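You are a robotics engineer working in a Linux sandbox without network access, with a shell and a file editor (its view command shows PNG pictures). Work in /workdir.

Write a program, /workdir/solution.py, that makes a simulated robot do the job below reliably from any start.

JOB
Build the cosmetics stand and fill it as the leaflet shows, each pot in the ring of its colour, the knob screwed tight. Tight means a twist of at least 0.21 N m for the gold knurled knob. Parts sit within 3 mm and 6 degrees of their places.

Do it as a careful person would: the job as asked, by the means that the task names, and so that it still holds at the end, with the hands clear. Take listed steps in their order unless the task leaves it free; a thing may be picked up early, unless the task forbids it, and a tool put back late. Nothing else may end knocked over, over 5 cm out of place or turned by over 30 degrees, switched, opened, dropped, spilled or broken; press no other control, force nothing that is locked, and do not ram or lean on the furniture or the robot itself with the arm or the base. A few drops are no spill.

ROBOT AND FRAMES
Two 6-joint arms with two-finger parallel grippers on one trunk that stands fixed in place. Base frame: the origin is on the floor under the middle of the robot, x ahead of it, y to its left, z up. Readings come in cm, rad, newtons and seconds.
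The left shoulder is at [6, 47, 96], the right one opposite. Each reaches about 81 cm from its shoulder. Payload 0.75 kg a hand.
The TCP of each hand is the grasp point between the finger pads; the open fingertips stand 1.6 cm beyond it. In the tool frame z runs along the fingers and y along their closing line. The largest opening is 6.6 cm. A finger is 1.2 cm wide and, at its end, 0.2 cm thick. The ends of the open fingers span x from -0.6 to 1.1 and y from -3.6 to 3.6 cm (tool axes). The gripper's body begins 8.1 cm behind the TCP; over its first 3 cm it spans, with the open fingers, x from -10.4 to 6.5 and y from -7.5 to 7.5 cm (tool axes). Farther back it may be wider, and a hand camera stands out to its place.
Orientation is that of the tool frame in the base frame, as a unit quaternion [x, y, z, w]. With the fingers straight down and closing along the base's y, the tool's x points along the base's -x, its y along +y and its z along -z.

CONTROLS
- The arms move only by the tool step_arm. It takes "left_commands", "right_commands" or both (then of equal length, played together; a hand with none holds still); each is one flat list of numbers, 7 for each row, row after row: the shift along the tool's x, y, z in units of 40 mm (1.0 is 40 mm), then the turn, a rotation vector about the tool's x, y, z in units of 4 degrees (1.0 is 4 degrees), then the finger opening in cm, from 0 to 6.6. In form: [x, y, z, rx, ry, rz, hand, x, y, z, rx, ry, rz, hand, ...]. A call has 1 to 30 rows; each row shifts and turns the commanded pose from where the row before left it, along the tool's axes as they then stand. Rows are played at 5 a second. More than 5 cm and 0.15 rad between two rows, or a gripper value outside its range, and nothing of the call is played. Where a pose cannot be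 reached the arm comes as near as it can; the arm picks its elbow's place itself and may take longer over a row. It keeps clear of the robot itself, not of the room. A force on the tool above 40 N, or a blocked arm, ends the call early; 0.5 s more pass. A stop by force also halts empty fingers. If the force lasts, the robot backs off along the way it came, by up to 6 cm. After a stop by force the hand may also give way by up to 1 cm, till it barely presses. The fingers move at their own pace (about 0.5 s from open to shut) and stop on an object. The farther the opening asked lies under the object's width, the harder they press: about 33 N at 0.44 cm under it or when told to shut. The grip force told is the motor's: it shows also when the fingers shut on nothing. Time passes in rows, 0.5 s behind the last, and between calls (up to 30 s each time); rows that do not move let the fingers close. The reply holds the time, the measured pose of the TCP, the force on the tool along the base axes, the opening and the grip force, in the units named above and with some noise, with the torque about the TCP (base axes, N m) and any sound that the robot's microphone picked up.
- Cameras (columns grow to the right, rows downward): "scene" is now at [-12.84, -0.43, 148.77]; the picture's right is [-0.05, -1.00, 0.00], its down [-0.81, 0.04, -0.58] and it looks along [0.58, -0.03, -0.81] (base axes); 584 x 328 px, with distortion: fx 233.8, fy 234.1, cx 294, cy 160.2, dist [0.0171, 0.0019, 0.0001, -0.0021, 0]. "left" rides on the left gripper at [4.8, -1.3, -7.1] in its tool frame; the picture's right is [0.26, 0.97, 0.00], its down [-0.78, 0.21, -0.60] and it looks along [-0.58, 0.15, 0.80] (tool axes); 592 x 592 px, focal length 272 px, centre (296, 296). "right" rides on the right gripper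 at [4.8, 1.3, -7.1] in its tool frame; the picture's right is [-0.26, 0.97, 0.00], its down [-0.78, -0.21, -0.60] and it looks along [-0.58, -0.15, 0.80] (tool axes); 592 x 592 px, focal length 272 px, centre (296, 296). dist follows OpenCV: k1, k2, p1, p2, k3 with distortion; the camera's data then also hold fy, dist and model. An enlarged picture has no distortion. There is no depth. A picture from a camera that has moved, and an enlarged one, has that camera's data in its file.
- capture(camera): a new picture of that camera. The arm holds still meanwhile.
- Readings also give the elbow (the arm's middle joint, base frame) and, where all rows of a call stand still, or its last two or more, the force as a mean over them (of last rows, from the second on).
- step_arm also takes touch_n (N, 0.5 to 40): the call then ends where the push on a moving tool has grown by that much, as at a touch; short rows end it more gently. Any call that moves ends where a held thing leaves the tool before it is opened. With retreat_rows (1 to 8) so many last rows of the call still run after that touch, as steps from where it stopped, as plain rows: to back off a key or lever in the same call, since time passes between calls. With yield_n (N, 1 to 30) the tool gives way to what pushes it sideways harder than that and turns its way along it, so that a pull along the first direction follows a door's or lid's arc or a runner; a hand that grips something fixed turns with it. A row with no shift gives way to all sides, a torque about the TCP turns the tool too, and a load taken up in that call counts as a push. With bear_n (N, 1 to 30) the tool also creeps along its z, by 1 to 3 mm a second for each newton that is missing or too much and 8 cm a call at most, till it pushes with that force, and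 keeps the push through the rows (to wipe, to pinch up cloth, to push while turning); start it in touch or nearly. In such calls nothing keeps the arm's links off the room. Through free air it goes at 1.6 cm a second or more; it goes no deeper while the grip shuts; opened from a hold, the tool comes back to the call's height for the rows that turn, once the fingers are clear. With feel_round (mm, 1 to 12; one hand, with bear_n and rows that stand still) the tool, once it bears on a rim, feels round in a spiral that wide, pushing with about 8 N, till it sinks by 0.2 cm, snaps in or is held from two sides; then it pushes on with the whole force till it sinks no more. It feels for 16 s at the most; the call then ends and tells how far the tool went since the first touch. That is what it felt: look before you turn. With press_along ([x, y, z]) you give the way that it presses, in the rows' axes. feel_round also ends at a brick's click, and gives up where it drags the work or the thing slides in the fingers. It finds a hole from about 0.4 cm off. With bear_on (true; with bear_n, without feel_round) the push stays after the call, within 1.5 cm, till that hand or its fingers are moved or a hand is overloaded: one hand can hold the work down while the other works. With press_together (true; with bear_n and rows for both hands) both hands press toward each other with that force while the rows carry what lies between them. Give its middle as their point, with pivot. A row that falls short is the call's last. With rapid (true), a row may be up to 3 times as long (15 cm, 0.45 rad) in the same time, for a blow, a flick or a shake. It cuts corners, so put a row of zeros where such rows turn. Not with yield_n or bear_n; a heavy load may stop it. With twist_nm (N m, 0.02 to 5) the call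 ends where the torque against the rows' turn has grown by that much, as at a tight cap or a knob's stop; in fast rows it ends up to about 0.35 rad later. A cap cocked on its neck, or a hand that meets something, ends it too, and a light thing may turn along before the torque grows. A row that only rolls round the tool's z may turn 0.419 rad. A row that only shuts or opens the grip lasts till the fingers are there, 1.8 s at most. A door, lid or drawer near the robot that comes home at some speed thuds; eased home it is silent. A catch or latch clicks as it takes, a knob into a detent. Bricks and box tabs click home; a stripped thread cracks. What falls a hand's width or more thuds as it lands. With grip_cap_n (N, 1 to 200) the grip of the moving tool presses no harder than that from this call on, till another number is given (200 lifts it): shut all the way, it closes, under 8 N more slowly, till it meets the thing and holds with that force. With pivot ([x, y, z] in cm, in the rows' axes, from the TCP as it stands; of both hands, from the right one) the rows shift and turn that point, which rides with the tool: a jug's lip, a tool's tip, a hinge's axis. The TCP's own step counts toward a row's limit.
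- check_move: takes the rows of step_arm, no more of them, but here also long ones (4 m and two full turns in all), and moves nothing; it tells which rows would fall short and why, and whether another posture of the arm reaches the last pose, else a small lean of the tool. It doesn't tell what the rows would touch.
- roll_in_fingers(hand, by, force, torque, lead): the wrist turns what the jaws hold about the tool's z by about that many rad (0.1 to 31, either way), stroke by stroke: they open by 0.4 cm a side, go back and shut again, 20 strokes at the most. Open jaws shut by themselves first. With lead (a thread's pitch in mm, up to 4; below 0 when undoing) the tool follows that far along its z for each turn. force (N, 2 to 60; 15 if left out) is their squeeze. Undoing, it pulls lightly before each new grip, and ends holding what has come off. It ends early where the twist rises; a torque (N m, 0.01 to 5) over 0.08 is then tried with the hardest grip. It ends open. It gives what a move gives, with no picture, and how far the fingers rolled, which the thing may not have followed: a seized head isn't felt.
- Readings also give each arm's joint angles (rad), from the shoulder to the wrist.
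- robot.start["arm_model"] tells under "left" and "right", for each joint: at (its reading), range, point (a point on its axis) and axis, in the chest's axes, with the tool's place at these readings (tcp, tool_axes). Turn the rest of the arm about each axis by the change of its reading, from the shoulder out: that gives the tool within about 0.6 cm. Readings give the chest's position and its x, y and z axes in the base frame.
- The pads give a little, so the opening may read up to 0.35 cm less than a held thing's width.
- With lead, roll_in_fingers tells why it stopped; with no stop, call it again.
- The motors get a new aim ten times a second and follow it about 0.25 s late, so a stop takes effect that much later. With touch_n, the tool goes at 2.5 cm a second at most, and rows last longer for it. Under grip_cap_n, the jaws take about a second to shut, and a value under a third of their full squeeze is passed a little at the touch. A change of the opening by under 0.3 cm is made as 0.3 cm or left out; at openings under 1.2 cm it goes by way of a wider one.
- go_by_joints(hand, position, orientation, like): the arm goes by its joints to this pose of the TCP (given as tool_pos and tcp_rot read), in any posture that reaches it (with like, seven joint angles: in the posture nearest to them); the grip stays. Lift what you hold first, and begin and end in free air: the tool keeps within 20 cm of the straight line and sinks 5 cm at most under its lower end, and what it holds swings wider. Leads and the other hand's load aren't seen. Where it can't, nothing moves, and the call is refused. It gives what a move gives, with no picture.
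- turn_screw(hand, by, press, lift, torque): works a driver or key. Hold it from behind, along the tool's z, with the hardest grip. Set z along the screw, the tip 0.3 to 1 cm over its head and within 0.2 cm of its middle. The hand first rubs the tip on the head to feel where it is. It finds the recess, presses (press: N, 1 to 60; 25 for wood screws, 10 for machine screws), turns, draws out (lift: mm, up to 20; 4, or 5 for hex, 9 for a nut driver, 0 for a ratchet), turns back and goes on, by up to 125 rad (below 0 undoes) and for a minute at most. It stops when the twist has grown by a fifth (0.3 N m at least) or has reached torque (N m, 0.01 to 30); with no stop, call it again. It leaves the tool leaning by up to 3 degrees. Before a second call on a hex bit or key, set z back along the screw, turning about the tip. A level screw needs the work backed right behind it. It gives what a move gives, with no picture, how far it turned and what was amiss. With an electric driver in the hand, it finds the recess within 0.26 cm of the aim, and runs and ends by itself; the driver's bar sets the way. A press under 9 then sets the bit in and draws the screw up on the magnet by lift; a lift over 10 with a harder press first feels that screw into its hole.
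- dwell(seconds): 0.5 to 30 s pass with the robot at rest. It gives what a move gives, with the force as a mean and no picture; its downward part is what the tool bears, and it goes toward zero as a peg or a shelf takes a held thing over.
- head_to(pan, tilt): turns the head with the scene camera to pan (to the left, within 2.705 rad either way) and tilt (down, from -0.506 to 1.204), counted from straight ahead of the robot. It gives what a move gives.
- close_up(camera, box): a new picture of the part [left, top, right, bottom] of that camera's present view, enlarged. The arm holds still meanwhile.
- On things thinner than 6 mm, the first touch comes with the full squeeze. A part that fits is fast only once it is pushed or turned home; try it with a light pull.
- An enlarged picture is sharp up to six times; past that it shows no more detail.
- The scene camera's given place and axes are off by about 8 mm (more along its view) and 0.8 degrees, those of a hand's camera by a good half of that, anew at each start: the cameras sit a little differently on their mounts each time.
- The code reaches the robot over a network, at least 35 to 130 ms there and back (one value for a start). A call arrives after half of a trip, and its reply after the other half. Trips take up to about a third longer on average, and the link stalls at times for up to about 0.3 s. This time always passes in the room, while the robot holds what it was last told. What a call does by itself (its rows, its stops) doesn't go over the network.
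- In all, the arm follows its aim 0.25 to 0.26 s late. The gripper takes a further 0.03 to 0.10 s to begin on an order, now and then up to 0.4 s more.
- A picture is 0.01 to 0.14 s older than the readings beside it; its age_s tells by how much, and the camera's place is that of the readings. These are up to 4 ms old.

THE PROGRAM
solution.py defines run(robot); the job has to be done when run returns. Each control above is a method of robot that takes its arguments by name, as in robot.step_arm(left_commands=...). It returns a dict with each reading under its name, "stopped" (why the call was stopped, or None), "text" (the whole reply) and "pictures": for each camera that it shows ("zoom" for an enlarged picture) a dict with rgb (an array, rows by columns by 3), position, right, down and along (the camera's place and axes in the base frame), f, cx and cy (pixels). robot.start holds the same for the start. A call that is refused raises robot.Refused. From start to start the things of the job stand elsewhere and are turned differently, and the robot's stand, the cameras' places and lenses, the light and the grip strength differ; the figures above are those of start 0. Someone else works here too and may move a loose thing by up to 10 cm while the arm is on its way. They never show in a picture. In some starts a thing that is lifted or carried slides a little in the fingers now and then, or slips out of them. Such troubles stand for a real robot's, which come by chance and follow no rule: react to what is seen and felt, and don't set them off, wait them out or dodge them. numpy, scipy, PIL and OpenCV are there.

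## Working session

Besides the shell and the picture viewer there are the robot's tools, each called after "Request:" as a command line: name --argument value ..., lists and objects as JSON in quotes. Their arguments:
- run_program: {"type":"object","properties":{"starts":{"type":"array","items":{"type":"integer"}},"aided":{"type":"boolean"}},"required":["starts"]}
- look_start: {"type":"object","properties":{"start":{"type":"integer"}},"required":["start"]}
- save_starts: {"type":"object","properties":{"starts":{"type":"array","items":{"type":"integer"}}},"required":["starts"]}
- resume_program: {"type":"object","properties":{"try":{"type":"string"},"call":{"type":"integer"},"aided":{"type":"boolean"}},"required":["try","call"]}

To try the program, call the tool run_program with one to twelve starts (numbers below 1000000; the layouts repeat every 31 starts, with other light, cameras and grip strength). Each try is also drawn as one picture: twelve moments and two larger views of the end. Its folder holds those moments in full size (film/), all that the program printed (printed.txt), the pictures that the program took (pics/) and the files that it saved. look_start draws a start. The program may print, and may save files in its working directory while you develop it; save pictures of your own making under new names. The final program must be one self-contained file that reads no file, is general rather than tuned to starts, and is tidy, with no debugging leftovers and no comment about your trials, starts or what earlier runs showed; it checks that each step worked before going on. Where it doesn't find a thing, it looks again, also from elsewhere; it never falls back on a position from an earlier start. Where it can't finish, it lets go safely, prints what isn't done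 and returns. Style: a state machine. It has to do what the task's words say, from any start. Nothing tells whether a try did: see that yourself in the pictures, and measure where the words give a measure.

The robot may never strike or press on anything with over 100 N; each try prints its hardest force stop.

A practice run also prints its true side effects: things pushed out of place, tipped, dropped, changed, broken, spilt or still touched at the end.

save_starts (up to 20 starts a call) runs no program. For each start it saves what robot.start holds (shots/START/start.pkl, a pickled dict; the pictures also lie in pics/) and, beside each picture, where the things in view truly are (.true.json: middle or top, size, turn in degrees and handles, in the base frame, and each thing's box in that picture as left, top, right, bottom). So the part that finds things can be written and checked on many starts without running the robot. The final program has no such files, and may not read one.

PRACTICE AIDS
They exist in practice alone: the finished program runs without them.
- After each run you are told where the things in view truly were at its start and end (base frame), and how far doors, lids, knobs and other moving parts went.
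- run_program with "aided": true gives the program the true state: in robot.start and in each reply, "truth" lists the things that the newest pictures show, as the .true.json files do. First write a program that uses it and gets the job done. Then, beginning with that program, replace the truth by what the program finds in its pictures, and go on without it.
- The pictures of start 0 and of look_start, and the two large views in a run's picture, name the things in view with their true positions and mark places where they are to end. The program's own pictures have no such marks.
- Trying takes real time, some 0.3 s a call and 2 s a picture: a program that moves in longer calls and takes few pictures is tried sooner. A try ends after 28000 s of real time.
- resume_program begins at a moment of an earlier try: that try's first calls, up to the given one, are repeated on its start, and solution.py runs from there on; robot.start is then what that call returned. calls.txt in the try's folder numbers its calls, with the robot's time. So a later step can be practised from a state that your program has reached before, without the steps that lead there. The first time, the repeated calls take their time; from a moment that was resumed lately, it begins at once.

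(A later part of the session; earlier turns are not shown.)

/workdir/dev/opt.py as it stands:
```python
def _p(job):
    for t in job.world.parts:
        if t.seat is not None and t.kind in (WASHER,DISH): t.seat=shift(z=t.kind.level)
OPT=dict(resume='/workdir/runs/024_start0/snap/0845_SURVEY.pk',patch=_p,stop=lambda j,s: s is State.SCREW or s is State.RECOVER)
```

```bash
cd /workdir; cat src/f_world.py src/g_cal.py
```

```text
# ------------------------------------------------------------------ what stands where

MAT_COLOUR = np.array([0.367, 0.51, 0.467], np.float32)
COLOURS = {  # hue (degrees), saturation and brightness, in light that gives the mat its colour
    "white": ((-60, 300), (0.0, 0.13), 0.72),
    "pink": ((-30, 12), (0.09, 0.42), 0.35),
    "pale": ((-60, 50), (0.0, 0.42), 0.25),
    "red": ((-25, 16), (0.42, 1.0), 0.12),
    "gold": ((26, 100), (0.42, 1.0), 0.12),
    "yellow": ((36, 66), (0.40, 1.0), 0.2),
    "green": ((122, 160), (0.40, 1.0), 0.12),
    "blue": ((192, 236), (0.36, 1.0), 0.12),
    "purple": ((240, 295), (0.24, 1.0), 0.12),
}


def level_grid(xs, ys, z):
    return np.stack(np.broadcast_arrays(xs[:, None], ys[None], z), -1).astype(float)


@dataclass(eq=False)
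class Thing:
    kind: Kind
    pose: np.ndarray = None     # None while it is not known
    seat: np.ndarray = None     # its pose in the foot's frame, once it is on the stand
    failures: Counter = field(default_factory=Counter)    # how often each grip has not worked


class World:
    """The room, the stand and the loose parts, as far as they have been seen."""

    MAT_SHAPE, RACKS_SHAPE, RAILS_SHAPE = mat_shape(), racks_shape(), rails_shape()
    ROOM, PLATFORM = room_shapes(), platform_shape()
    LAYER = block((-26, -62, -9), (49, 62, 7.5))      # the room in which loose parts may stand

    def __init__(self):
        self.mat = None
        self.foot = Thing(FOOT)
        self.steps = [[Thing(kind) for kind in step] for step in LEAFLET]
        self.parts = sum(self.steps, [])
        self.rings = {}
        self.mirages = []     # kinds and poses that the scene camera has shown, and a closer look has not

    def with_foot_at(self, place):
        world = copy(self)
        world.foot = Thing(FOOT, place)
        return world

    def due(self):
        """The parts that the leaflet's first unfinished step still needs."""
        return next(filter(None, ([t for t in step if t.seat is None] for step in self.steps)), [])

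    def seated(self, kind):
        return [t.seat for t in self.parts if t.kind is kind and t.seat is not None]

    def seats(self, kind):
        """The free seats for a part of this kind, in the foot's frame."""
        if kind in POTS:
            seats = [shift(*diagonal(self.rings[kind.colour], RING_CIRCLE), kind.level)]
        elif kind is LIPSTICK:
            seats = [shift(*apply(self.seated(TRAY)[0], (*diagonal(k, SOCKET_CIRCLE), 0))[:2], kind.level) for k in range(4)]
        elif kind is DIVIDER:
            seats = []
            for turn in FOOT.turns:
                groove, lugs = apply(self.seated(COLUMN)[0] @ turn, (1.65, 0, 7)), apply(turn, (8.7, 0, 0))
                way = unit((lugs - groove) * (1, 1, 0))
                seats.append(pose(rot_z(bearing(way)), lugs - way * (8.7 - DIVIDER_MIDDLE) + UP * kind.level))
        else:
            seats = [shift(z=kind.level)]
        return [s for s in seats if all(norm((s - taken)[:3, 3]) > 1 for taken in self.seated(kind))]

    @property
    def loose(self):
        return [t for t in self.parts if t.seat is None]

    @property
    def is_light(self):
        """Whether the stand is still light enough for a shoulder to lift."""
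        return len(self.parts) - len(self.loose) <= 3

    def stand(self):
        """The foot and all that sits on it, in the foot's frame."""
        return [(FOOT.shape, np.eye(4))] + [(t.kind.shape, t.seat) for t in self.parts if t.seat is not None]

    def bodies(self, thing):
        """The shapes that move with a thing, in its frame."""
        return self.stand() if thing is self.foot else [(thing.kind.shape, np.eye(4))]

    def paints(self, thing):
        """Colours, and the points of a thing that have them, in its frame."""
        rings = [(colour, ring_points(k)) for colour, k in self.rings.items() if thing is self.foot]
        return rings + [(colour, apply(m, points)) for shape, m in self.bodies(thing) for colour, points in shape.paints]

    def things(self, without=()):
        """Shapes and poses of the stand and the loose parts."""
        found = [(t.kind.shape, t.pose) for t in self.loose if t.pose is not None and t not in without]
        if self.foot.pose is not None and self.foot not in without:
            found += [(shape, self.foot.pose @ seat) for shape, seat in self.stand()]
        return found

    def fixtures(self):
        """The racks and the rails; these lie squarely under the washer while it is on them."""
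        rails = self.mat @ shift(*RAILS)
        for thing in self.loose:
            if thing.kind is WASHER and thing.pose is not None and apart(rails, thing.pose)[0] < 0.8:
                rails = pose(rails[:3, :3], thing.pose[:3, 3])
        return [(self.RACKS_SHAPE, self.mat), (self.RAILS_SHAPE, rails)]

    def screens(self, without=()):
        """What may hide a thing in a picture."""
        return self.things(without) + self.fixtures() + [(self.PLATFORM, np.eye(4))]

    def solids(self, without=()):
        return self.screens(without) + [(shape, self.mat) for shape in (self.MAT_SHAPE, *self.ROOM)]

    def clutter(self, *without):
        """Points all over the loose parts, the racks and the rails."""
        corners = [apply(place, list(product(*box.T))) for shape, place in self.fixtures() for box in shape.boxes]
        return np.concatenate(corners + [apply(t.pose, t.kind.outline) for t in self.loose
                                         if t.pose is not None and t not in without])

    @staticmethod
    def clearance(balls, solids):
        """The least gap between some balls and some solids, counted up to 3 cm."""
        least, middle = 3.0, balls[:, :3].mean(0)
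        size = (np.linalg.norm(balls[:, :3] - middle, axis=1) + balls[:, 3]).max()
        for shape, place in solids:
            back = inverse(place)
            if box_distance(apply(back, middle)[None], shape.bounds[None])[0, 0] < size + least:
                least = min(least, (shape.distance(apply(back, balls[:, :3]), balls[:, 3] + least) - balls[:, 3]).min())
        return least

    def off_mat(self, point):
        """How far a point lies outside the mat (below 0 inside), and the way out."""
        local = apply(inverse(self.mat), point)[:2]
        over = np.abs(local) - MAT_HALF
        way = over.clip(0) if over.max() > 0 else (over == over.max()) * 1.0
        return norm(over.clip(0)) + min(over.max(), 0), self.mat[:3, :2] @ unit(way * np.sign(local))

    def rests(self, kind, view, pixel, lying):
        """Poses in which a part could rest with its coloured patch at this pixel."""
        patch = UP * kind.patch[0]

        def seen_at(rot, base):
            return pose(rot, view.ground(pixel, base + (rot @ patch)[2]) - rot @ patch)

        if lying:
            off = self.off_mat(view.ground(pixel, MAT + kind.radius))[0]
            return [seen_at(rot_z(a) @ rot_y(np.pi / 2), z + kind.radius)
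                    for z, fits in ((MAT, off < 2), (TABLE, off > -1)) if fits for a in np.arange(12) * np.pi / 6]
        off, way = self.off_mat(seen_at(np.eye(3), MAT)[:3, 3])
        levels = [(np.eye(3), z) for z, fits in ((MAT, off < 2), (TABLE, off > kind.radius - 3)) if fits]
        if kind.radius > 1.4 and -2 < off < kind.radius + 1:
            lean = np.arcsin(min((MAT - TABLE) / (kind.radius + max(off, 0)), 0.34))
            levels.append((rot_of(np.cross(UP, way) * lean), TABLE + kind.radius * np.sin(lean)))
        yaws = yaw_of(self.mat) + np.arange(0, 360 / (kind.folds or 360), 30) * DEG
        return [seen_at(rot @ rot_z(a), z) for rot, z in levels for a in yaws]

    def holders(self, kind):
        """The poses in which racks and rails hold parts of this kind."""
        return [self.mat @ shift(*at) for at in {DIVIDER: RACKS, WASHER: [RAILS]}.get(kind, [])]

    def unsteady(self, kind, place):
        """How far a standing part is from a pose in which mat or table would bear it."""
        if lean_of(place) > 5 * DEG:
            return 0.0
        off = self.off_mat(place[:3, 3])[0]
        return max(0.0, off if place[2, 3] > (MAT + TABLE) / 2 else kind.radius - off)

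    def crowded(self, kind, place):
        """Whether a part at this place would stand in a thing that is known."""
        core = apply(place, [UP * kind.height * share for share in (0.15, 0.5, 0.85)])
        for other in self.loose:
            if other.pose is not None:
                gap = norm(apply(other.pose, UP * other.kind.height / 2) - core[1])
                if gap < max(0.7 * (kind.half_width + other.kind.half_width), 1.5):
                    return True
        return any(shape.distance(apply(inverse(m), core), 2).min() < max(min(kind.half_width, 2) - 0.7, -0.1)
                   for shape, m in self.things())


def find_mat(view):
    """The mat's pose as this view shows it, or None."""
    xs, ys = np.arange(10, 90, 0.5), np.arange(-70, 70, 0.5)
    red, green, _ = np.moveaxis(view.sample(view.tone, level_grid(xs, ys, MAT)), 2, 0)
    greenness = cv2.blur((green - red) / (green + red + 40), (MAT_HALF[::-1] * 4).astype(int).tolist())
    row, column = np.unravel_index(greenness.argmax(), greenness.shape)
    fit = Fitter([view], [(World.MAT_SHAPE, np.eye(4))]).find(shift(xs[row], ys[column], MAT), spread(1.5, 0.8, 0.8, 2))
    return fit.pose if fit.match > 0.35 else None


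class Finder:
    """Looks for parts in one view: by their colour first, then by their edges."""

    CELL = 0.25
    SURE, CERTAIN = 0.66, 0.76

    def __init__(self, world, view, screens=(), mirages=()):
        self.world, self.view, self.screens, self.mirages = world, view, list(screens), mirages
        smooth = cv2.GaussianBlur(view.rgb, (0, 0), 1.0).astype(np.float32)
        on_mat = view.sample(smooth, apply(world.mat, level_grid(np.arange(-14, 15), np.arange(-38, 39), 0)))
        on_mat = on_mat[on_mat.min(2) > 0]
        mat = np.median(on_mat, 0) if len(on_mat) else MAT_COLOUR * 200
        gain = MAT_COLOUR / mat
        self.hsv = cv2.cvtColor(np.minimum(smooth * gain, 255 * gain.min()), cv2.COLOR_RGB2HSV)
        self.hsv[..., 0] = (self.hsv[..., 0] + 60) % 360 - 60
        self.masks = {}

    def mask(self, colour):
        if colour not in self.masks:
            hue, saturation, brightness = COLOURS[colour]
            inside = cv2.inRange(self.hsv, (hue[0], saturation[0], brightness), (hue[1], saturation[1], 99))
            self.masks[colour] = cv2.dilate(inside, None).astype(np.float32) / 255
        return self.masks[colour]

    def blobs(self, kind):
        """Pixels at which the part's colour shows in about the right size, the likeliest first."""
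        height, radius = kind.patch
        grid = level_grid(np.arange(-26, 24, self.CELL), np.arange(-60, 60, self.CELL), height)
        points = apply(self.world.mat, grid)
        top = self.view.sample(self.mask(kind.colour), points)
        taken = np.zeros(self.hsv.shape[:2], np.uint8)
        for shape, place in self.world.things():
            pixels, depth = self.view.project(apply(place, shape.marks[shape.marks[:, 2] < 8, :3]))
            if depth.min() > 1:
                cv2.fillConvexPoly(taken, cv2.convexHull(pixels.astype(np.int32)), 1)
        size = 0.55 * radius / self.CELL
        score = cv2.GaussianBlur(top, (0, 0), size) - cv2.GaussianBlur(top, (0, 0), 2 * size)
        on_leaflet = (grid[..., 0] + height > 19) & (np.abs(grid[..., 1] + 6) < 30)
        score[on_leaflet | (self.view.sample(taken, points) > 0)] *= 0.25
        for _ in range(24):
            row, column = np.unravel_index(score.argmax(), score.shape)
            if score[row, column] < 0.02:
                return
            cv2.circle(score, (int(column), int(row)), int((radius + 0.8) / self.CELL), 0, -1)
            yield self.view.project(points[row, column])[0]

    def coloured(self, thing, place, reach=0.0):
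        """The share of the part's painted faces that show their colours, at the best pose within reach; and that pose."""
        moves = np.arange(-reach, reach + 0.01, self.CELL)
        moves = level_grid(moves, moves, 0).reshape(-1, 3)
        colours, points = zip(*self.world.paints(thing))
        colours, points = np.repeat(colours, [len(p) for p in points]), apply(place, np.concatenate(points))
        facing = ~hidden(points, self.view.eye, [(shape, place @ m) for shape, m in self.world.bodies(thing)], Shape.SKIN)
        shown = facing & ~hidden(points, self.view.eye, self.world.screens([thing]) + self.screens, 0)
        score = np.zeros(len(moves))
        for colour in set(colours[shown]):
            score += self.view.sample(self.mask(colour), points[shown & (colours == colour)] + moves[:, None]).sum(1)
        score = score / max(shown.sum(), 0.6 * facing.sum(), 1) - 0.01 * np.linalg.norm(moves, axis=1)
        return score.max(), shift(*moves[score.argmax()]) @ place

    def fitter(self, thing):
        return Fitter([self.view], self.world.bodies(thing), self.world.screens([thing]) + self.screens, thing.kind.middle)

    def ring_colours(self):
        """For each colour, the number of the foot's ring that has it."""
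        rings = apply(self.world.foot.pose, [ring_points(k) for k in range(4)])
        shares = {pot.colour: self.view.sample(self.mask(pot.colour), rings).mean(1) for pot in POTS}
        order = max(permutations(range(4)), key=lambda ks: sum(share[k] for share, k in zip(shares.values(), ks)))
        return dict(zip(shares, order))

    def guesses(self, thing, lying):
        """Poses worth a closer look, the likeliest first."""
        kind, found = thing.kind, []
        for rank, pixel in enumerate(self.blobs(kind)):
            for place in self.world.rests(kind, self.view, pixel, lying):
                if not self.world.crowded(kind, place):
                    share, place = self.coloured(thing, place, 1.5)
                    if share > 0.4:
                        found.append((0.03 * rank - share, place))
            if len(found) > 30:
                break
        held = [place for place in self.world.holders(kind) if not self.world.crowded(kind, place)]
        return held + [place for _, place in sorted(found, key=lambda f: f[0])[:18]]

    def confirm(self, thing, least):
        """The pose of a part that was known, or None if the view shows that it has gone."""
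        fit = self.fitter(thing).find(thing.pose, spread(0.3, 0.05, 0.5, 2), 1)
        if fit.count < 15:
            return thing.pose
        if fit.match * min(1.0, 0.3 + self.coloured(thing, fit.pose)[0]) < 0.9 * least:
            return None
        return thing.pose if apart(thing.pose, fit.pose)[0] < 0.7 else fit.pose

    def stand(self, least):
        """The stand's pose: the known one if the view agrees with it, else the best one round about, or None."""
        foot, known, fitter = self.world.foot, self.world.foot.pose, self.fitter(self.world.foot)
        fit = fitter.find(known, spread(0.6, 0.2, 0.3, 5))
        if fit.match < self.SURE:
            pan = Fitter([self.view], [(pan_shape(), np.eye(4))], fitter.others)
            spot = best_of(pan.find(shift(x, y) @ known, spread(1.2, 0.2, 0.3, 0), 1)
                           for x, y in product(range(-12, 13, 3), repeat=2))
            fit = best_of([fit] + [fitter.find(place @ turn, spread(0.6, 0.2, 0.3, 6), 1)
                                   for place in (known, spot.pose) for turn in TURNS[:6]])
        if fit.match < least:
            return None
        places = FOOT.turned_like(fit.pose, known) @ FOOT.turns
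        place = places[np.argmax([self.coloured(foot, place)[0] for place in places] + np.array([0.03, 0, 0, 0]))]
        distance, angle = apart(known, place)
        return known if distance < 0.9 and angle < 5 * DEG else upright(place, MAT)

    def is_mirage(self, kind, place):
        return any(other is kind and norm((place - seen)[:3, 3]) < 1.2 and place[:3, 2] @ seen[:3, 2] > 0.9
                   for other, seen in self.mirages)

    def find(self, thing, least):
        """The pose of a part that is missing, if some place matches it by at least this much."""
        kind, fitter, best, found = thing.kind, self.fitter(thing), least, None
        for lying in (False, True)[:1 + kind.can_lie]:
            if best > self.SURE:
                break
            for guess in self.guesses(thing, lying):
                slack = 3.0 if lean_of(guess) > 0.05 else 0.4
                fit = fitter.find(guess, spread(0.4 + 0.1 * kind.radius, 0.08 * slack, slack,
                                                12 if kind.folds or lying else 0), 2)
                score = fit.match * min(1.0, 0.1 + self.coloured(thing, fit.pose)[0])
                score -= 0.2 * min(self.world.unsteady(kind, fit.pose), 1.0) + 0.05 * lying
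                self.log.append((kind.name, lying, round(score, 2), round(fit.match, 2), fit.pose))
                if score > best and not self.world.crowded(kind, fit.pose) and not self.is_mirage(kind, fit.pose):
                    best, found = score, fit.pose
                if best > self.CERTAIN:
                    break
        return found

    log = []


# ------------------------------------------------------------------ calibration

class Calibration:
    """Finds from views of the stand's foot how an arm differs from its readings.

    The unknowns are the offsets of the six joints, the seat of the camera and the seat of the shoulder.
    """

    SPREAD = np.r_[np.array([1.5, 1, 1, 3, 3, 3]) * DEG, [0.5] * 3, [0.5 * DEG] * 3, [1.0] * 3, [0.7 * DEG] * 3]
    NOISE = np.r_[[0.02] * 3, [0.05 * DEG] * 3]
    MIDDLE = UP * 2

    def __init__(self, arm, foot):
        self.arm, self.foot, self.sightings, self.errors = arm, foot, [], np.zeros(18)

    def camera(self, read_joints, errors):
        tool = nudged(self.arm.read.tool(read_joints + errors[:6]), errors[12:], self.arm.read.base[:3, 3])
        return tool @ pose(rot_of(errors[9:12]), errors[6:9]) @ self.arm.mount

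    def viewpoints(self, is_free, count):
        """Free postures whose views of the foot together tell the most."""
        arm, rng, middle, options = self.arm, np.random.default_rng(0), apply(self.foot, self.MIDDLE), []
        for _ in range(8000):
            ray = -rot_z(rng.uniform(0, 2 * np.pi)) @ rot_y(rng.uniform(0.1, 1.0))[:, 2]
            turn = turn_onto(UP, ray) @ rot_z(rng.uniform(0, 2 * np.pi)) @ rot_y(rng.uniform(0, 0.4))
            camera = pose(turn @ rot_z(rng.uniform(0, 2 * np.pi)), middle - ray * rng.uniform(27, 44))
            tool = camera @ inverse(arm.mount)
            q = arm.posture(tool)
            if arm.reaches(tool, 2.0) and np.abs(q[[3, 5]]).max() < 2 and is_free(q):
                effects = np.array([step_between(camera, self.camera(q, e / 100), middle) * 100 / self.NOISE
                                    for e in np.diag(self.SPREAD)])
                options.append((q, effects @ effects.T))
            if len(options) == 120:
                break
        known, chosen = np.eye(18), []
        while options and len(chosen) < count:
            q, gain = options.pop(np.argmax([np.linalg.slogdet(known + gain)[1] for _, gain in options]))
            known = known + gain
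            chosen.append(q)
        return chosen

    def misses(self, errors):
        return np.array([step_between(self.foot, self.camera(q, errors) @ seen, apply(self.foot, self.MIDDLE))
                         for q, seen in self.sightings]) / self.NOISE

    def add(self, view, foot):
        """Takes in the foot's pose as the arm's latest view gave it, and puts the arm right."""
        self.sightings.append((self.arm.read.posture(self.arm.read_pose), inverse(view.pose) @ foot))
        self.errors = errors = least_squares(lambda e: np.r_[self.misses(e).ravel(), e / self.SPREAD], self.errors,
                                             x_scale=self.SPREAD, loss="soft_l1", f_scale=1.5).x
        self.arm.offsets, self.arm.mount_error = errors[:6], pose(rot_of(errors[9:12]), errors[6:9])
        self.arm.base = nudged(self.arm.read.base, errors[12:], self.arm.read.base[:3, 3])

    def agreeing(self):
        """The number of views that the result explains."""
        return int((np.abs(self.misses(self.errors)).max(1) < 6).sum()) if self.sightings else 0
```

```bash
cd /workdir; cat src/h_plan.py; cat dev/hooks.py
```

```text
# ------------------------------------------------------------------ planning

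@dataclass(eq=False)
class Visit:
    """How an arm takes a part up from a pose, or leaves it there."""
    arm: Arm
    grip: Grip
    place: np.ndarray     # the part's pose, turned about its axis to suit the grip
    rise: float           # the loaded hand goes this far straight up from there, or comes down by it
    back: np.ndarray      # the empty hand goes this way from there, or comes by it
    opening: float
    cost: float

    @property
    def tool(self):
        return self.place @ self.grip.tool

    @property
    def near(self):
        return shift(*self.back) @ self.tool

    @property
    def above(self):
        return shift(z=self.rise) @ self.tool


@dataclass(eq=False)
class Move:
    """A thing's way from one pose to another in one grip: onto the stand, or else onto the mat."""
    thing: Thing
    pick: Visit
    put: Visit
    onto_stand: bool

    @property
    def cost(self):
        return self.pick.grip.cost + 2 * self.thing.failures[self.pick.grip] + self.pick.cost + self.put.cost


def cheapest(options):
    return min(filter(None, options), key=lambda option: option.cost, default=None)


def line(tool, move, spacing=2.0):
    """Poses along a straight shift."""
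    return np.array([shift(*part) @ tool for part in np.linspace(0 * move, move, int(norm(move) / spacing) + 2)])


class Planner:
    """Finds grips, moves and routes in the world as it is known."""

    LEAST_GAP, GOOD_GAP, ROUTE_GAP = 0.2, 0.75, 1.5
    APPROACH, GATE, LIFT = 7.0, 2.2, 4.0

    def __init__(self, world, arms):
        self.world, self.arms, self.picks = world, arms, {}

    def solids(self, arm, world, *without):
        parked = [(Shape(other.bulk(other.park, Arm.OPEN)), np.eye(4)) for other in self.arms if other is not arm]
        return world.solids(without) + parked

    @staticmethod
    def gap(arm, postures, opening, solids, load=()):
        return World.clearance(np.concatenate([arm.bulk(q, opening, load) for q in postures]), solids)

    @staticmethod
    def strain(arm, tools):
        """How awkward each tool pose is: far out, with a twisted wrist or with one finger under the other."""
        q, span = arm.posture(tools), np.linalg.norm(arm.wrist(tools), axis=-1)
        cost = 0.2 * (span - 54).clip(0) + np.abs(q) @ (0, 0, 0, 0.5, 0, 0.3) + 10 * np.abs(tools[..., 2, 1])
        return np.where(arm.reaches(tools, 0.5), cost, np.inf)

    def way_in(self, arm, grip, place, rise, solids, body, loaded):
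        """The best way for the empty hand to a part (its body) and away, given the gap that the loaded hand has."""
        tool, options = place @ grip.tool, []
        for back, room in product((-tool[:3, 2], UP), (1.6, 0.8)):
            opening, tools = min(grip.width + room, Arm.OPEN), line(tool, back * self.APPROACH)
            if arm.reaches(tools).all():
                gap = min(loaded, self.gap(arm, arm.posture(tools), opening, solids + body))
                if gap > self.LEAST_GAP:
                    cost = 4 * max(self.GOOD_GAP - gap, 0)
                    options.append(Visit(arm, grip, place, rise, back * self.APPROACH, opening, cost))
                if gap > min(self.GOOD_GAP, loaded - 0.02):
                    break
        return cheapest(options)

    def visit(self, world, arm, thing, grip, place, rise):
        """The best way for an arm to hold a part at a place with this grip, or None."""
        places, best, solids = place @ thing.kind.turns, None, self.solids(arm, world, thing)
        tools = places @ grip.tool
        strains = np.maximum(self.strain(arm, tools), self.strain(arm, shift(z=rise) @ tools))
        for k in np.argsort(strains):
            if strains[k] >= (best.cost - 0.2 if best else np.inf):
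                break
            loaded = self.gap(arm, arm.posture(line(tools[k], UP * rise)), grip.width, solids)
            if loaded > self.LEAST_GAP:
                option = self.way_in(arm, grip, places[k], rise, solids, [(thing.kind.shape, places[k])], loaded)
                if option:
                    option.cost += strains[k]
                    best = cheapest([best, option])
        return best

    def pick(self, arm, thing, grip):
        if (arm, thing, grip) not in self.picks:
            local = inverse(self.world.foot.pose) @ thing.pose
            on_stand = norm(local[:2, 3]) < FOOT.radius - 1
            rise = max(thing.kind.mouths[0][1] + self.GATE - local[2, 3], self.LIFT) if on_stand else self.LIFT
            self.picks[arm, thing, grip] = self.visit(self.world, arm, thing, grip, thing.pose, rise)
        return self.picks[arm, thing, grip]

    def put(self, world, arm, thing, grip, seat):
        """The best way to a seat on the stand; the knob needs an upright tool to be turned."""
        if thing.kind is KNOB and lean_of(grip.tool) < 172 * DEG:
            return None
        place = shift(z=thing.kind.drop) @ world.foot.pose @ seat
        return self.visit(world, arm, thing, grip, place, thing.kind.depth - thing.kind.drop + self.GATE)

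    def move(self, thing, put, onto_stand):
        """The best move of a thing, given what finds the way to its goal for an arm and a grip."""
        best = None
        for grip, arm in product(thing.kind.grips, self.arms):
            if not best or grip.cost < best.cost - 1:
                pick = self.pick(arm, thing, grip)
                goal = pick and put(arm, grip)
                if goal:
                    best = cheapest([best, Move(thing, pick, goal, onto_stand)])
        return best

    def onto_stand(self, things, world=None):
        """For each free seat that can be served, the best move of one of the things to it."""
        world, moves = world or self.world, []
        for kind in dict.fromkeys(thing.kind for thing in things):
            alike = [thing for thing in things if thing.kind is kind]
            for seat in world.seats(kind):
                put = cache(lambda arm, grip: self.put(world, arm, alike[0], grip, seat))
                moves.append(cheapest(self.move(thing, put, True) for thing in alike))
        return list(filter(None, moves))

    # ---- moving the stand

    def distances(self, spots):
        return np.array([np.linalg.norm((spots - arm.base[:3, 3])[:, :2], axis=1) for arm in self.arms])

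    def stand_spots(self, *without):
        """Of the places to which the stand can go straight: the best for both arms, and the best for each."""
        here, world = self.world.foot.pose[:3, 3], self.world
        grid = level_grid(np.arange(-9, 7.6, 1.5), np.arange(-30, 30.1, 1.5), 0).reshape(-1, 3)
        spots = np.r_[[here], apply(world.mat, grid)]
        points = (world.clutter(*without) - here)[:, :2]
        ways = (spots - here)[:, None, :2]
        along = ((points * ways).sum(2) / ((ways ** 2).sum(2) + 1e-9)).clip(0, 1)
        gaps = np.linalg.norm(points - along[..., None] * ways, axis=2)
        spots = spots[(gaps > np.minimum(FOOT.radius + 1.5, np.linalg.norm(points, axis=1) - 0.05)).all(1)]
        far = self.distances(spots)
        way = 0.05 * np.linalg.norm(spots - here, axis=1)
        return [spots[np.argmin(cost + way)] for cost in (far.max(0).clip(56), *np.abs(far - 48.5))]

    def stand_move(self, options, rise):
        """The first free one of some moves of the stand, each an arm, a grip and the places along the way."""
        foot = self.world.foot
        for arm, grip, places in options:
            solids = self.solids(arm, self.world, foot)
            loaded = self.gap(arm, arm.posture(places @ grip.tool), grip.width, solids)
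            ends = [self.way_in(arm, grip, place, rise, solids, self.world.with_foot_at(
                place @ inverse(places[0]) @ foot.pose).things(self.world.loose), loaded) for place in places[[0, -1]]]
            if all(ends):
                return Move(foot, *ends, False)
        return None

    def haul(self, path):
        """A move of the stand by its post; under a heavy stand the shoulder may give way, but not rise."""
        light, options = self.world.is_light, []
        rise = 3.4 if light else 1.9
        for grip, arm in product(FOOT.grips, self.arms):
            tools = shift(z=rise) @ path[:, None] @ TURNS @ grip.tool
            q = arm.posture(tools)
            possible = (np.abs(np.diff(q, axis=0)).max((0, 2)) < 1) & arm.reaches(tools, 0.5 if light else 2.5).all(0)
            possible &= light | ((np.maximum.accumulate(q[..., 1]) - q[..., 1]).max(0) < 0.015)
            cost = grip.cost + 2 * self.world.foot.failures[grip] + self.strain(arm, tools).max(0)
            options += [(cost[k], arm, grip, path @ TURNS[k]) for k in np.argsort(cost + 99 * ~possible)[:2] if possible[k]]
        return self.stand_move((option[1:] for option in sorted(options, key=lambda option: option[0])), rise)

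    def push(self, path):
        """A move of the stand by a push on its rim."""
        facing = spin(bearing((path[-1] - path[0])[:2, 3]) - yaw_of(path[0]))
        options = [(grip.cost + 2 * self.world.foot.failures[grip] + self.strain(arm, path @ facing @ grip.tool).max(),
                    arm, grip, path @ facing) for grip, arm in product(PUSHES, self.arms)]
        return self.stand_move((option[1:] for option in sorted(options, key=lambda option: option[0])
                                if option[0] < np.inf), 0)

    def toward(self, goal):
        """A move of the stand to a pose, or else part of the way there; a heavy stand is first turned, then pushed."""
        here, means = self.world.foot.pose, self.haul
        if not self.world.is_light:
            if apart(here, goal)[1] > 0.1:
                goal = pose(goal[:3, :3], here[:3, 3])
            else:
                means = self.push
        paths = (np.array([blend(here, goal, share * part) for part in np.linspace(0, 1, 9)])
                 for share in (1, 0.8, 0.65, 0.5, 0.4, 0.3))
        return next(filter(None, map(means, paths)), None)

    def gain(self, *without):
        """How much nearer to the farther arm the stand could come, if some things were not in its way."""
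        now, then = self.distances(np.array([self.world.foot.pose[:3, 3], self.stand_spots(*without)[0]])).max(0)
        return now - then

    def forward(self, things):
        """Moves that bring the stand to where both arms reach it best, or clear its way there."""
        world = self.world
        if self.gain() > 2.5:
            yield self.toward(pose(world.foot.pose[:3, :3], self.stand_spots()[0]))
        if self.gain(*world.loose) > 2.5:
            spot = self.stand_spots(*world.loose)[0]
            blocking = [t for t in world.loose if t.pose is not None and t.kind not in (DIVIDER, WASHER)
                        and norm((t.pose[:3, 3] - spot)[:2]) < FOOT.radius + 1.5 + t.kind.radius]
            yield cheapest(self.onto_stand([thing for thing in things if thing in blocking]))
            for thing in blocking if world.seated(COLUMN) else []:
                yield self.aside(thing, lambda then: norm(thing.pose[:3, 3] - spot) > FOOT.radius + 4 + thing.kind.radius)

    def other_stand(self, worth, turns):
        """A move of the stand toward the pose at which the world is worth the most, if it is worth anything."""
        here, options = self.world.foot.pose, []
        spots = np.unique([here[:3, 3], *self.stand_spots()], axis=0)
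        for spot, turn in product(spots, turns):
            goal = pose(rot_z(turn) @ here[:3, :3], spot)
            distance, angle = apart(here, goal)
            value = worth(self.world.with_foot_at(goal)) if distance > 2 or angle > 0.1 and distance < 0.1 else 0
            if value > 0:
                options.append((0.3 * angle + 0.01 * distance + 0.3 * (distance > 2) - value, goal))
        return next(filter(None, (self.toward(goal) for _, goal in sorted(options, key=lambda option: option[0]))), None)

    # ---- setting a part down elsewhere

    def rests(self, thing, may_lie):
        """Free poses on the mat, well within an arm's reach, upright or lying with the top toward that arm."""
        world, kind = self.world, thing.kind
        edge = MAT_HALF - max(kind.radius, kind.height / 2) - 1
        grid = level_grid(np.linspace(-edge[0], edge[0], 9), np.linspace(-edge[1], edge[1], 25), 0)
        spots = apply(world.mat, grid.reshape(-1, 3))
        points = np.r_[world.clutter(thing), apply(world.foot.pose, FOOT.outline)]
        room = np.linalg.norm((spots[:, None] - points)[..., :2], axis=2).min(1) - kind.radius
        room = np.minimum(room, np.linalg.norm(spots - world.foot.pose[:3, 3], axis=1) - FOOT.radius - kind.radius)
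        far, upright, lying = self.distances(spots), [], []
        for arm, distance in zip(self.arms, far):
            for cost in (np.abs(distance - 48), np.maximum(distance + 12, far.max(0))):
                cost = np.where(room > 3, cost - 2 * room.clip(max=7), np.inf)
                for _ in range(2):
                    k = cost.argmin()
                    if cost[k] < np.inf:
                        upright += [pose(rot_z(a), spots[k]) for a in ([0, 0.5, 1.0] if kind.folds else [0])]
                        rot = rot_z(bearing(arm.base[:3, 3] - spots[k])) @ rot_y(np.pi / 2)
                        lying.append(pose(rot, spots[k] + UP * kind.radius - rot @ kind.middle))
                    cost[np.linalg.norm(spots - spots[k], axis=1) < 6] = np.inf
        return upright + (lying if may_lie and kind.can_lie else [])

    def aside(self, thing, helps):
        """A move of a thing to a place on the mat from which it helps, as judged by a planner that sees it there."""
        start = thing.pose
        for rest in self.rests(thing, lean_of(thing.pose) > 1):
            move = self.move(thing, lambda arm, grip: self.visit(self.world, arm, thing, grip, rest, self.LIFT), False)
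            if move:
                thing.pose = rest
                helped = helps(Planner(self.world, self.arms))
                thing.pose = start
                if helped:
                    return move
        return None

    def from_hand(self, move, grip, may_seat):
        """A new goal for a part that is held in this grip: a seat if it may have one, or else a place on the mat."""
        world, thing, arm = self.world, move.thing, move.pick.arm
        seats = world.seats(thing.kind) if may_seat and thing in world.due() else []
        options = [(put, True) for put in [cheapest(self.put(world, arm, thing, grip, seat) for seat in seats)]]
        rests = chain([] if thing.kind.can_lie else [move.pick.place], self.rests(thing, True), [move.pick.place])
        for put, onto_stand in chain(options, ((self.visit(world, arm, thing, grip, r, self.LIFT), False) for r in rests)):
            if put and self.route(arm, arm.joints, arm.posture(put.above), grip.width, thing, inverse(grip.tool)):
                return Move(thing, move.pick, put, onto_stand)
        return None

    # ---- what to do next

    def can_pick(self, thing):
        return any(self.pick(arm, thing, grip) for grip, arm in product(thing.kind.grips, self.arms))

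    def can_put(self, thing, world):
        return any(self.put(world, arm, thing, grip, seat)
                   for seat, grip, arm in product(world.seats(thing.kind), thing.kind.grips[:4], self.arms))

    def next_moves(self, things):
        """Moves that bring one of the things nearer to its seat, the better ones first; None for those that fail."""
        if self.world.is_light:
            yield from self.forward(things)
        yield from sorted(self.onto_stand(things), key=lambda move: move.cost)
        free = [thing for thing in things if self.can_pick(thing)]
        standing = [thing for thing in free if lean_of(thing.pose) < 1]
        turns = np.arange(-150, 181, 30) * DEG if things[0].kind.folds or things[0].kind in (*POTS, LIPSTICK) else [0]
        if standing:
            yield self.other_stand(lambda world: sum(1 - 0.08 * move.cost for move in self.onto_stand(standing, world)), turns)
        for thing in free:
            if thing not in standing:
                yield self.aside(thing, lambda then: lean_of(thing.pose) < 1 or then.onto_stand([thing]))
            if self.can_put(thing, self.world):
                yield self.aside(thing, lambda then: then.onto_stand([thing]))
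            else:
                yield self.other_stand(lambda world: self.can_put(thing, world), turns)
        for thing in things:
            others = [t for t in self.world.loose if t is not thing and t.pose is not None]
            for other in sorted(others, key=lambda t: apart(t.pose, thing.pose)[0])[:3]:
                yield self.aside(other, lambda then: then.can_pick(thing) and thing not in free or then.onto_stand([thing]))

    # ---- routes

    def route(self, arm, start, goal, opening, thing=None, hold=None):
        """Postures that take an arm, with a thing that it may hold, up from its place, over the parts and down again."""
        solids = self.solids(arm, self.world, thing)
        above = solids + [(World.LAYER, self.world.mat)]
        load = np.insert(apply(hold, thing.kind.outline), 3, 0.2, axis=1) if thing else ()

        def length(*postures):
            return np.linalg.norm(np.diff(postures, axis=0) * (60, 60, 40, 20, 25, 15), axis=1).sum()

        def gap(a, b, among):
            return self.gap(arm, np.linspace(a, b, int(length(a, b) / 2.5) + 2), opening, among, load)

        def ways_up(q, shifts):
            tool, least, found = arm.tool(q), min(gap(q, q, solids) - 0.2, self.ROUTE_GAP), []
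            for move in shifts:
                raised = shift(*rot_z(q[0]) @ move) @ tool
                p = arm.posture(raised)
                if (not any(move) or arm.reaches(raised)) and gap(p, p, above) > self.ROUTE_GAP:
                    found.append((p, cache(lambda p=p: gap(q, p, solids) > least)))
            return found

        for shifts in (((0, -3, -8), (0,), (0, 4, 8, 13, 19, 26)), ((0, -5, -14), (-8, 0, 8), (0, 7, 15))):
            ends = product(ways_up(start, product(*shifts)), ways_up(goal, product(*shifts)))
            routes = [([start, a, *via, b, goal], free_a, free_b)
                      for (a, free_a), (b, free_b) in ends for via in ([], [arm.park])]
            for postures, free_a, free_b in sorted(routes, key=lambda route: length(*route[0])):
                over = zip(postures[1:-2], postures[2:-1])
                if free_a() and free_b() and all(gap(a, b, above) > self.ROUTE_GAP for a, b in over):
                    return [b for a, b in zip(postures, postures[1:]) if length(a, b) > 0.1] or [goal]
        return None

    def has_routes(self, move):
        """Whether the arm finds its ways to a move's start, and on from there."""
        pick, put, arm = move.pick, move.put, move.pick.arm
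        near, lifted, gate = arm.posture(np.array([pick.near, pick.above, put.above]))
        return bool(self.route(arm, arm.park, near, pick.opening) and (
            move.thing is self.world.foot
            or self.route(arm, lifted, gate, pick.grip.width, move.thing, inverse(pick.grip.tool))))

    def next_move(self, things):
        return next((move for move in self.next_moves(things) if move and self.has_routes(move)), None)


# ---- dev hooks: tracing, snapshots, resume
import pickle, os, time, sys
_T0=time.time()
class Proxy:
    def __init__(s,robot,n=0): s.r=robot; s.n=n; s.start=robot.start; s.Refused=robot.Refused; s.last=dict(robot.start); s.last.setdefault('time',-1)
    def __getattr__(s,k):
        def f(**a):
            s.n+=1; r=getattr(s.r,k)(**a); s.last=r if 'time' in r else s.last; return r
        return f
_KINDS=[FOOT]+[k for st in LEAFLET for k in st]
def _key(o):
    for i,k in enumerate(_KINDS):
        if o is k: return ('kind',i)
        if o is k.shape: return ('shape',i)
        if type(o) is Grip and o in PUSHES: return ('push',PUSHES.index(o))
        if type(o) is Grip:
            for j,g in enumerate(k.grips):
                if o is g: return ('grip',i,j)
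class _P(pickle.Pickler):
    def persistent_id(s,o):
        if type(o) is Proxy: return ('robot',)
        if type(o) in (Kind,Shape,Grip): return _key(o)
        if isinstance(o,type) and o.__module__==Job.__module__: return ('cls',o.__name__)
class _U(pickle.Unpickler):
    def persistent_load(s,p):
        if p[0]=='robot': return s.robot
        if p[0]=='cls': return globals()[p[1]]
        if p[0]=='push': return PUSHES[p[1]]
        k=_KINDS[p[1]]
        return k if p[0]=='kind' else k.shape if p[0]=='shape' else k.grips[min(p[2],len(k.grips)-1)]
_log=open('trace.txt','w') if os.getcwd().startswith('/workdir/runs') else None
def T(*a):
    if _log: print(*a,file=_log,flush=True)
def _r(x,n=2): return np.round(np.asarray(x,float),n).tolist()
def _desc(m):
    t=round(180-lean_of(m.pick.grip.tool)/DEG)
    if m.thing.kind is FOOT: return 'HAUL %s%d to (%.0f,%.0f) %+.0f'%(m.pick.arm.side[0],t,*m.put.place[:2,3],wrap(yaw_of(m.put.place)-yaw_of(m.pick.place))/DEG)
    return '%s%s %s%d cost %.1f from %s lean %d'%('' if m.onto_stand else 'ASIDE ',m.thing.kind.name,m.pick.arm.side[0],t,m.cost,_r(m.pick.place[:3,3],1),lean_of(m.pick.place)/DEG)
_n=[0]
def _wrap_fit(name):
    orig=getattr(Job,name)
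    def f(self,arm,views,*a,**k):
        th=a[0] if name=='sight' else self.world.foot; before=th.pose
        bodies=[(th.kind.shape,np.eye(4))] if name=='sight' else self.world.stand()
        others=(self.world.screens([th]) if name=='sight' else [(t.kind.shape,t.pose) for t in self.world.loose if t.pose is not None])+[arm.screen()]
        fit=None
        try:
            fit=orig(self,arm,views,*a,**k); return fit
        finally:
            _n[0]+=1; P=fit.pose if fit else before; st=step_between(before,P,apply(before,th.kind.middle))
            T('   fit%03d'%_n[0],th.kind.name,'m%.2f n%d'%(fit.match,fit.count) if fit else 'FAILED','moved',_r(st[:3]),_r(st[3:]/DEG,1),'doubt mm',_r(fit.doubt[:3]*10) if fit else '')
            os.makedirs('fits',exist_ok=True)
            with open('fits/%03d.pk'%_n[0],'wb') as o:
                _P(o).dump(dict(views=[(cv2.imencode('.png',v.rgb)[1],v.f,v.centre,v.pose,arm.pose) for v in views],name=th.kind.name,bodies=bodies,others=others[:-1] and [(s,p) for s,p in others if _key(s)],width=arm.width,side=arm.side,before=before,pose=P,match=fit and fit.match))
    setattr(Job,name,f)
_wrap_fit('sight'); _wrap_fit('sight_stand')
_settle=Arm.settle
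def settle(self,frame,target,play,*a,**k):
    n=self.robot.n; r=_settle(self,frame,target,play,*a,**k); m=inverse(target)@self.pose@frame
    T('   settle',r,'rounds',self.robot.n-n,'miss',_r(m[:3,3]),_r(vector_of(m[:3,:3])/DEG,1)); return r
Arm.settle=settle
_job=[None]
_glide=Arm.glide
def glide(self,*m,**k):
    a=self.pose; _glide(self,*m,**k); j=_job[0]; ex=''
    if j.hold is not None and j.move.onto_stand:
        d=inverse(j.goal())@j.held; ex='rel goal %s %s'%(_r(d[:3,3]),_r(vector_of(d[:3,:3])/DEG,1))
    T('   glide c%d'%self.robot.n,_r(sum(m)),'got',_r((self.pose-a)[:3,3]),'F',_r(self.robot.last[self.side+'_wrist_force'],0),'w',self.width,ex)
Arm.glide=glide
_feel=Arm.feel
def feel(self,*a):
    try: _feel(self,*a)
    finally:
        j=_job[0]; d=inverse(j.goal())@j.held; t=self.robot.last['text']
        T('   feel c%d t%.0f'%(self.robot.n,self.robot.last['time']),'rel goal %s %s'%(_r(d[:3,3]),_r(vector_of(d[:3,:3])/DEG,1)),'F',_r(self.robot.last[self.side+'_wrist_force'],0),t.split('time:')[0].replace(chr(10),' ')[:400],'|',t.split(chr(10))[-1][:300])
Arm.feel=feel
_grip=Arm.grip
def grip(self,o,**k):
    a=self.pose; _grip(self,o,**k); T('   grip',o,'->',self.width,self.robot.last[self.side+'_grip_force'],'tool moved',_r((self.pose-a)[:3,3]))
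Arm.grip=grip
def _wrap_state(st):
    name=st.name.lower(); orig=getattr(Job,name)
    def f(self):
        if self._depth: return orig(self)
        os.makedirs('snap',exist_ok=True)
        with open('snap/%04d_%s.pk'%(self.robot.n,st.name),'wb') as o:
            hw=self.head and self.head.whole
            if hw: hw._gaps=None; hw.tone=hw.slope=hw.facing=None
            _P(o).dump(dict(vars(self)))
        T('%s c%d t%.0f real%.0f'%(st.name,self.robot.n,self.robot.last['time'],time.time()-_T0),_desc(self.move) if name in('pick','haul','push') else '')
        if OPT.get('stop') and OPT['stop'](self,st): return None
        self._depth=1
        try: return orig(self)
        except Trouble as e:
            T('  TROUBLE',e); raise
        finally: self._depth=0
    setattr(Job,name,f)
Job._depth=0
for _s in State: _wrap_state(_s)
OPT={}
if os.path.exists('/workdir/dev/opt.py'): exec(open('/workdir/dev/opt.py').read())
def run(robot):
    px=Proxy(robot)
    if robot.start.get('time',9)>0.5:
        f=OPT['resume']; px.n=int(os.path.basename(f)[:4]); u=_U(open(f,'rb')); u.robot=px; d=u.load()
        job=Job.__new__(Job); vars(job).update(dict(calibrated=True,failed=None,setbacks=0)); vars(job).update(d); vars(job.world).setdefault('mirages',[]); job._depth=0; _job[0]=job
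        for t in job.world.parts+[job.world.foot]: vars(t).setdefault('failures',Counter())
        T('resumed',f,'time',px.last['time'])
        for a in job.arms: a.take_readings(robot.start) if a.side+'_tool_pos' in robot.start else None
        if OPT.get('patch'): OPT['patch'](job)
        job.run(State[OPT.get('state') or os.path.basename(f)[5:-3]])
    else:
        job=_job[0]=Job(px); job.run()
    T('END c%d t%.0f real%.0f'%(px.n,px.last['time'],time.time()-_T0))
```

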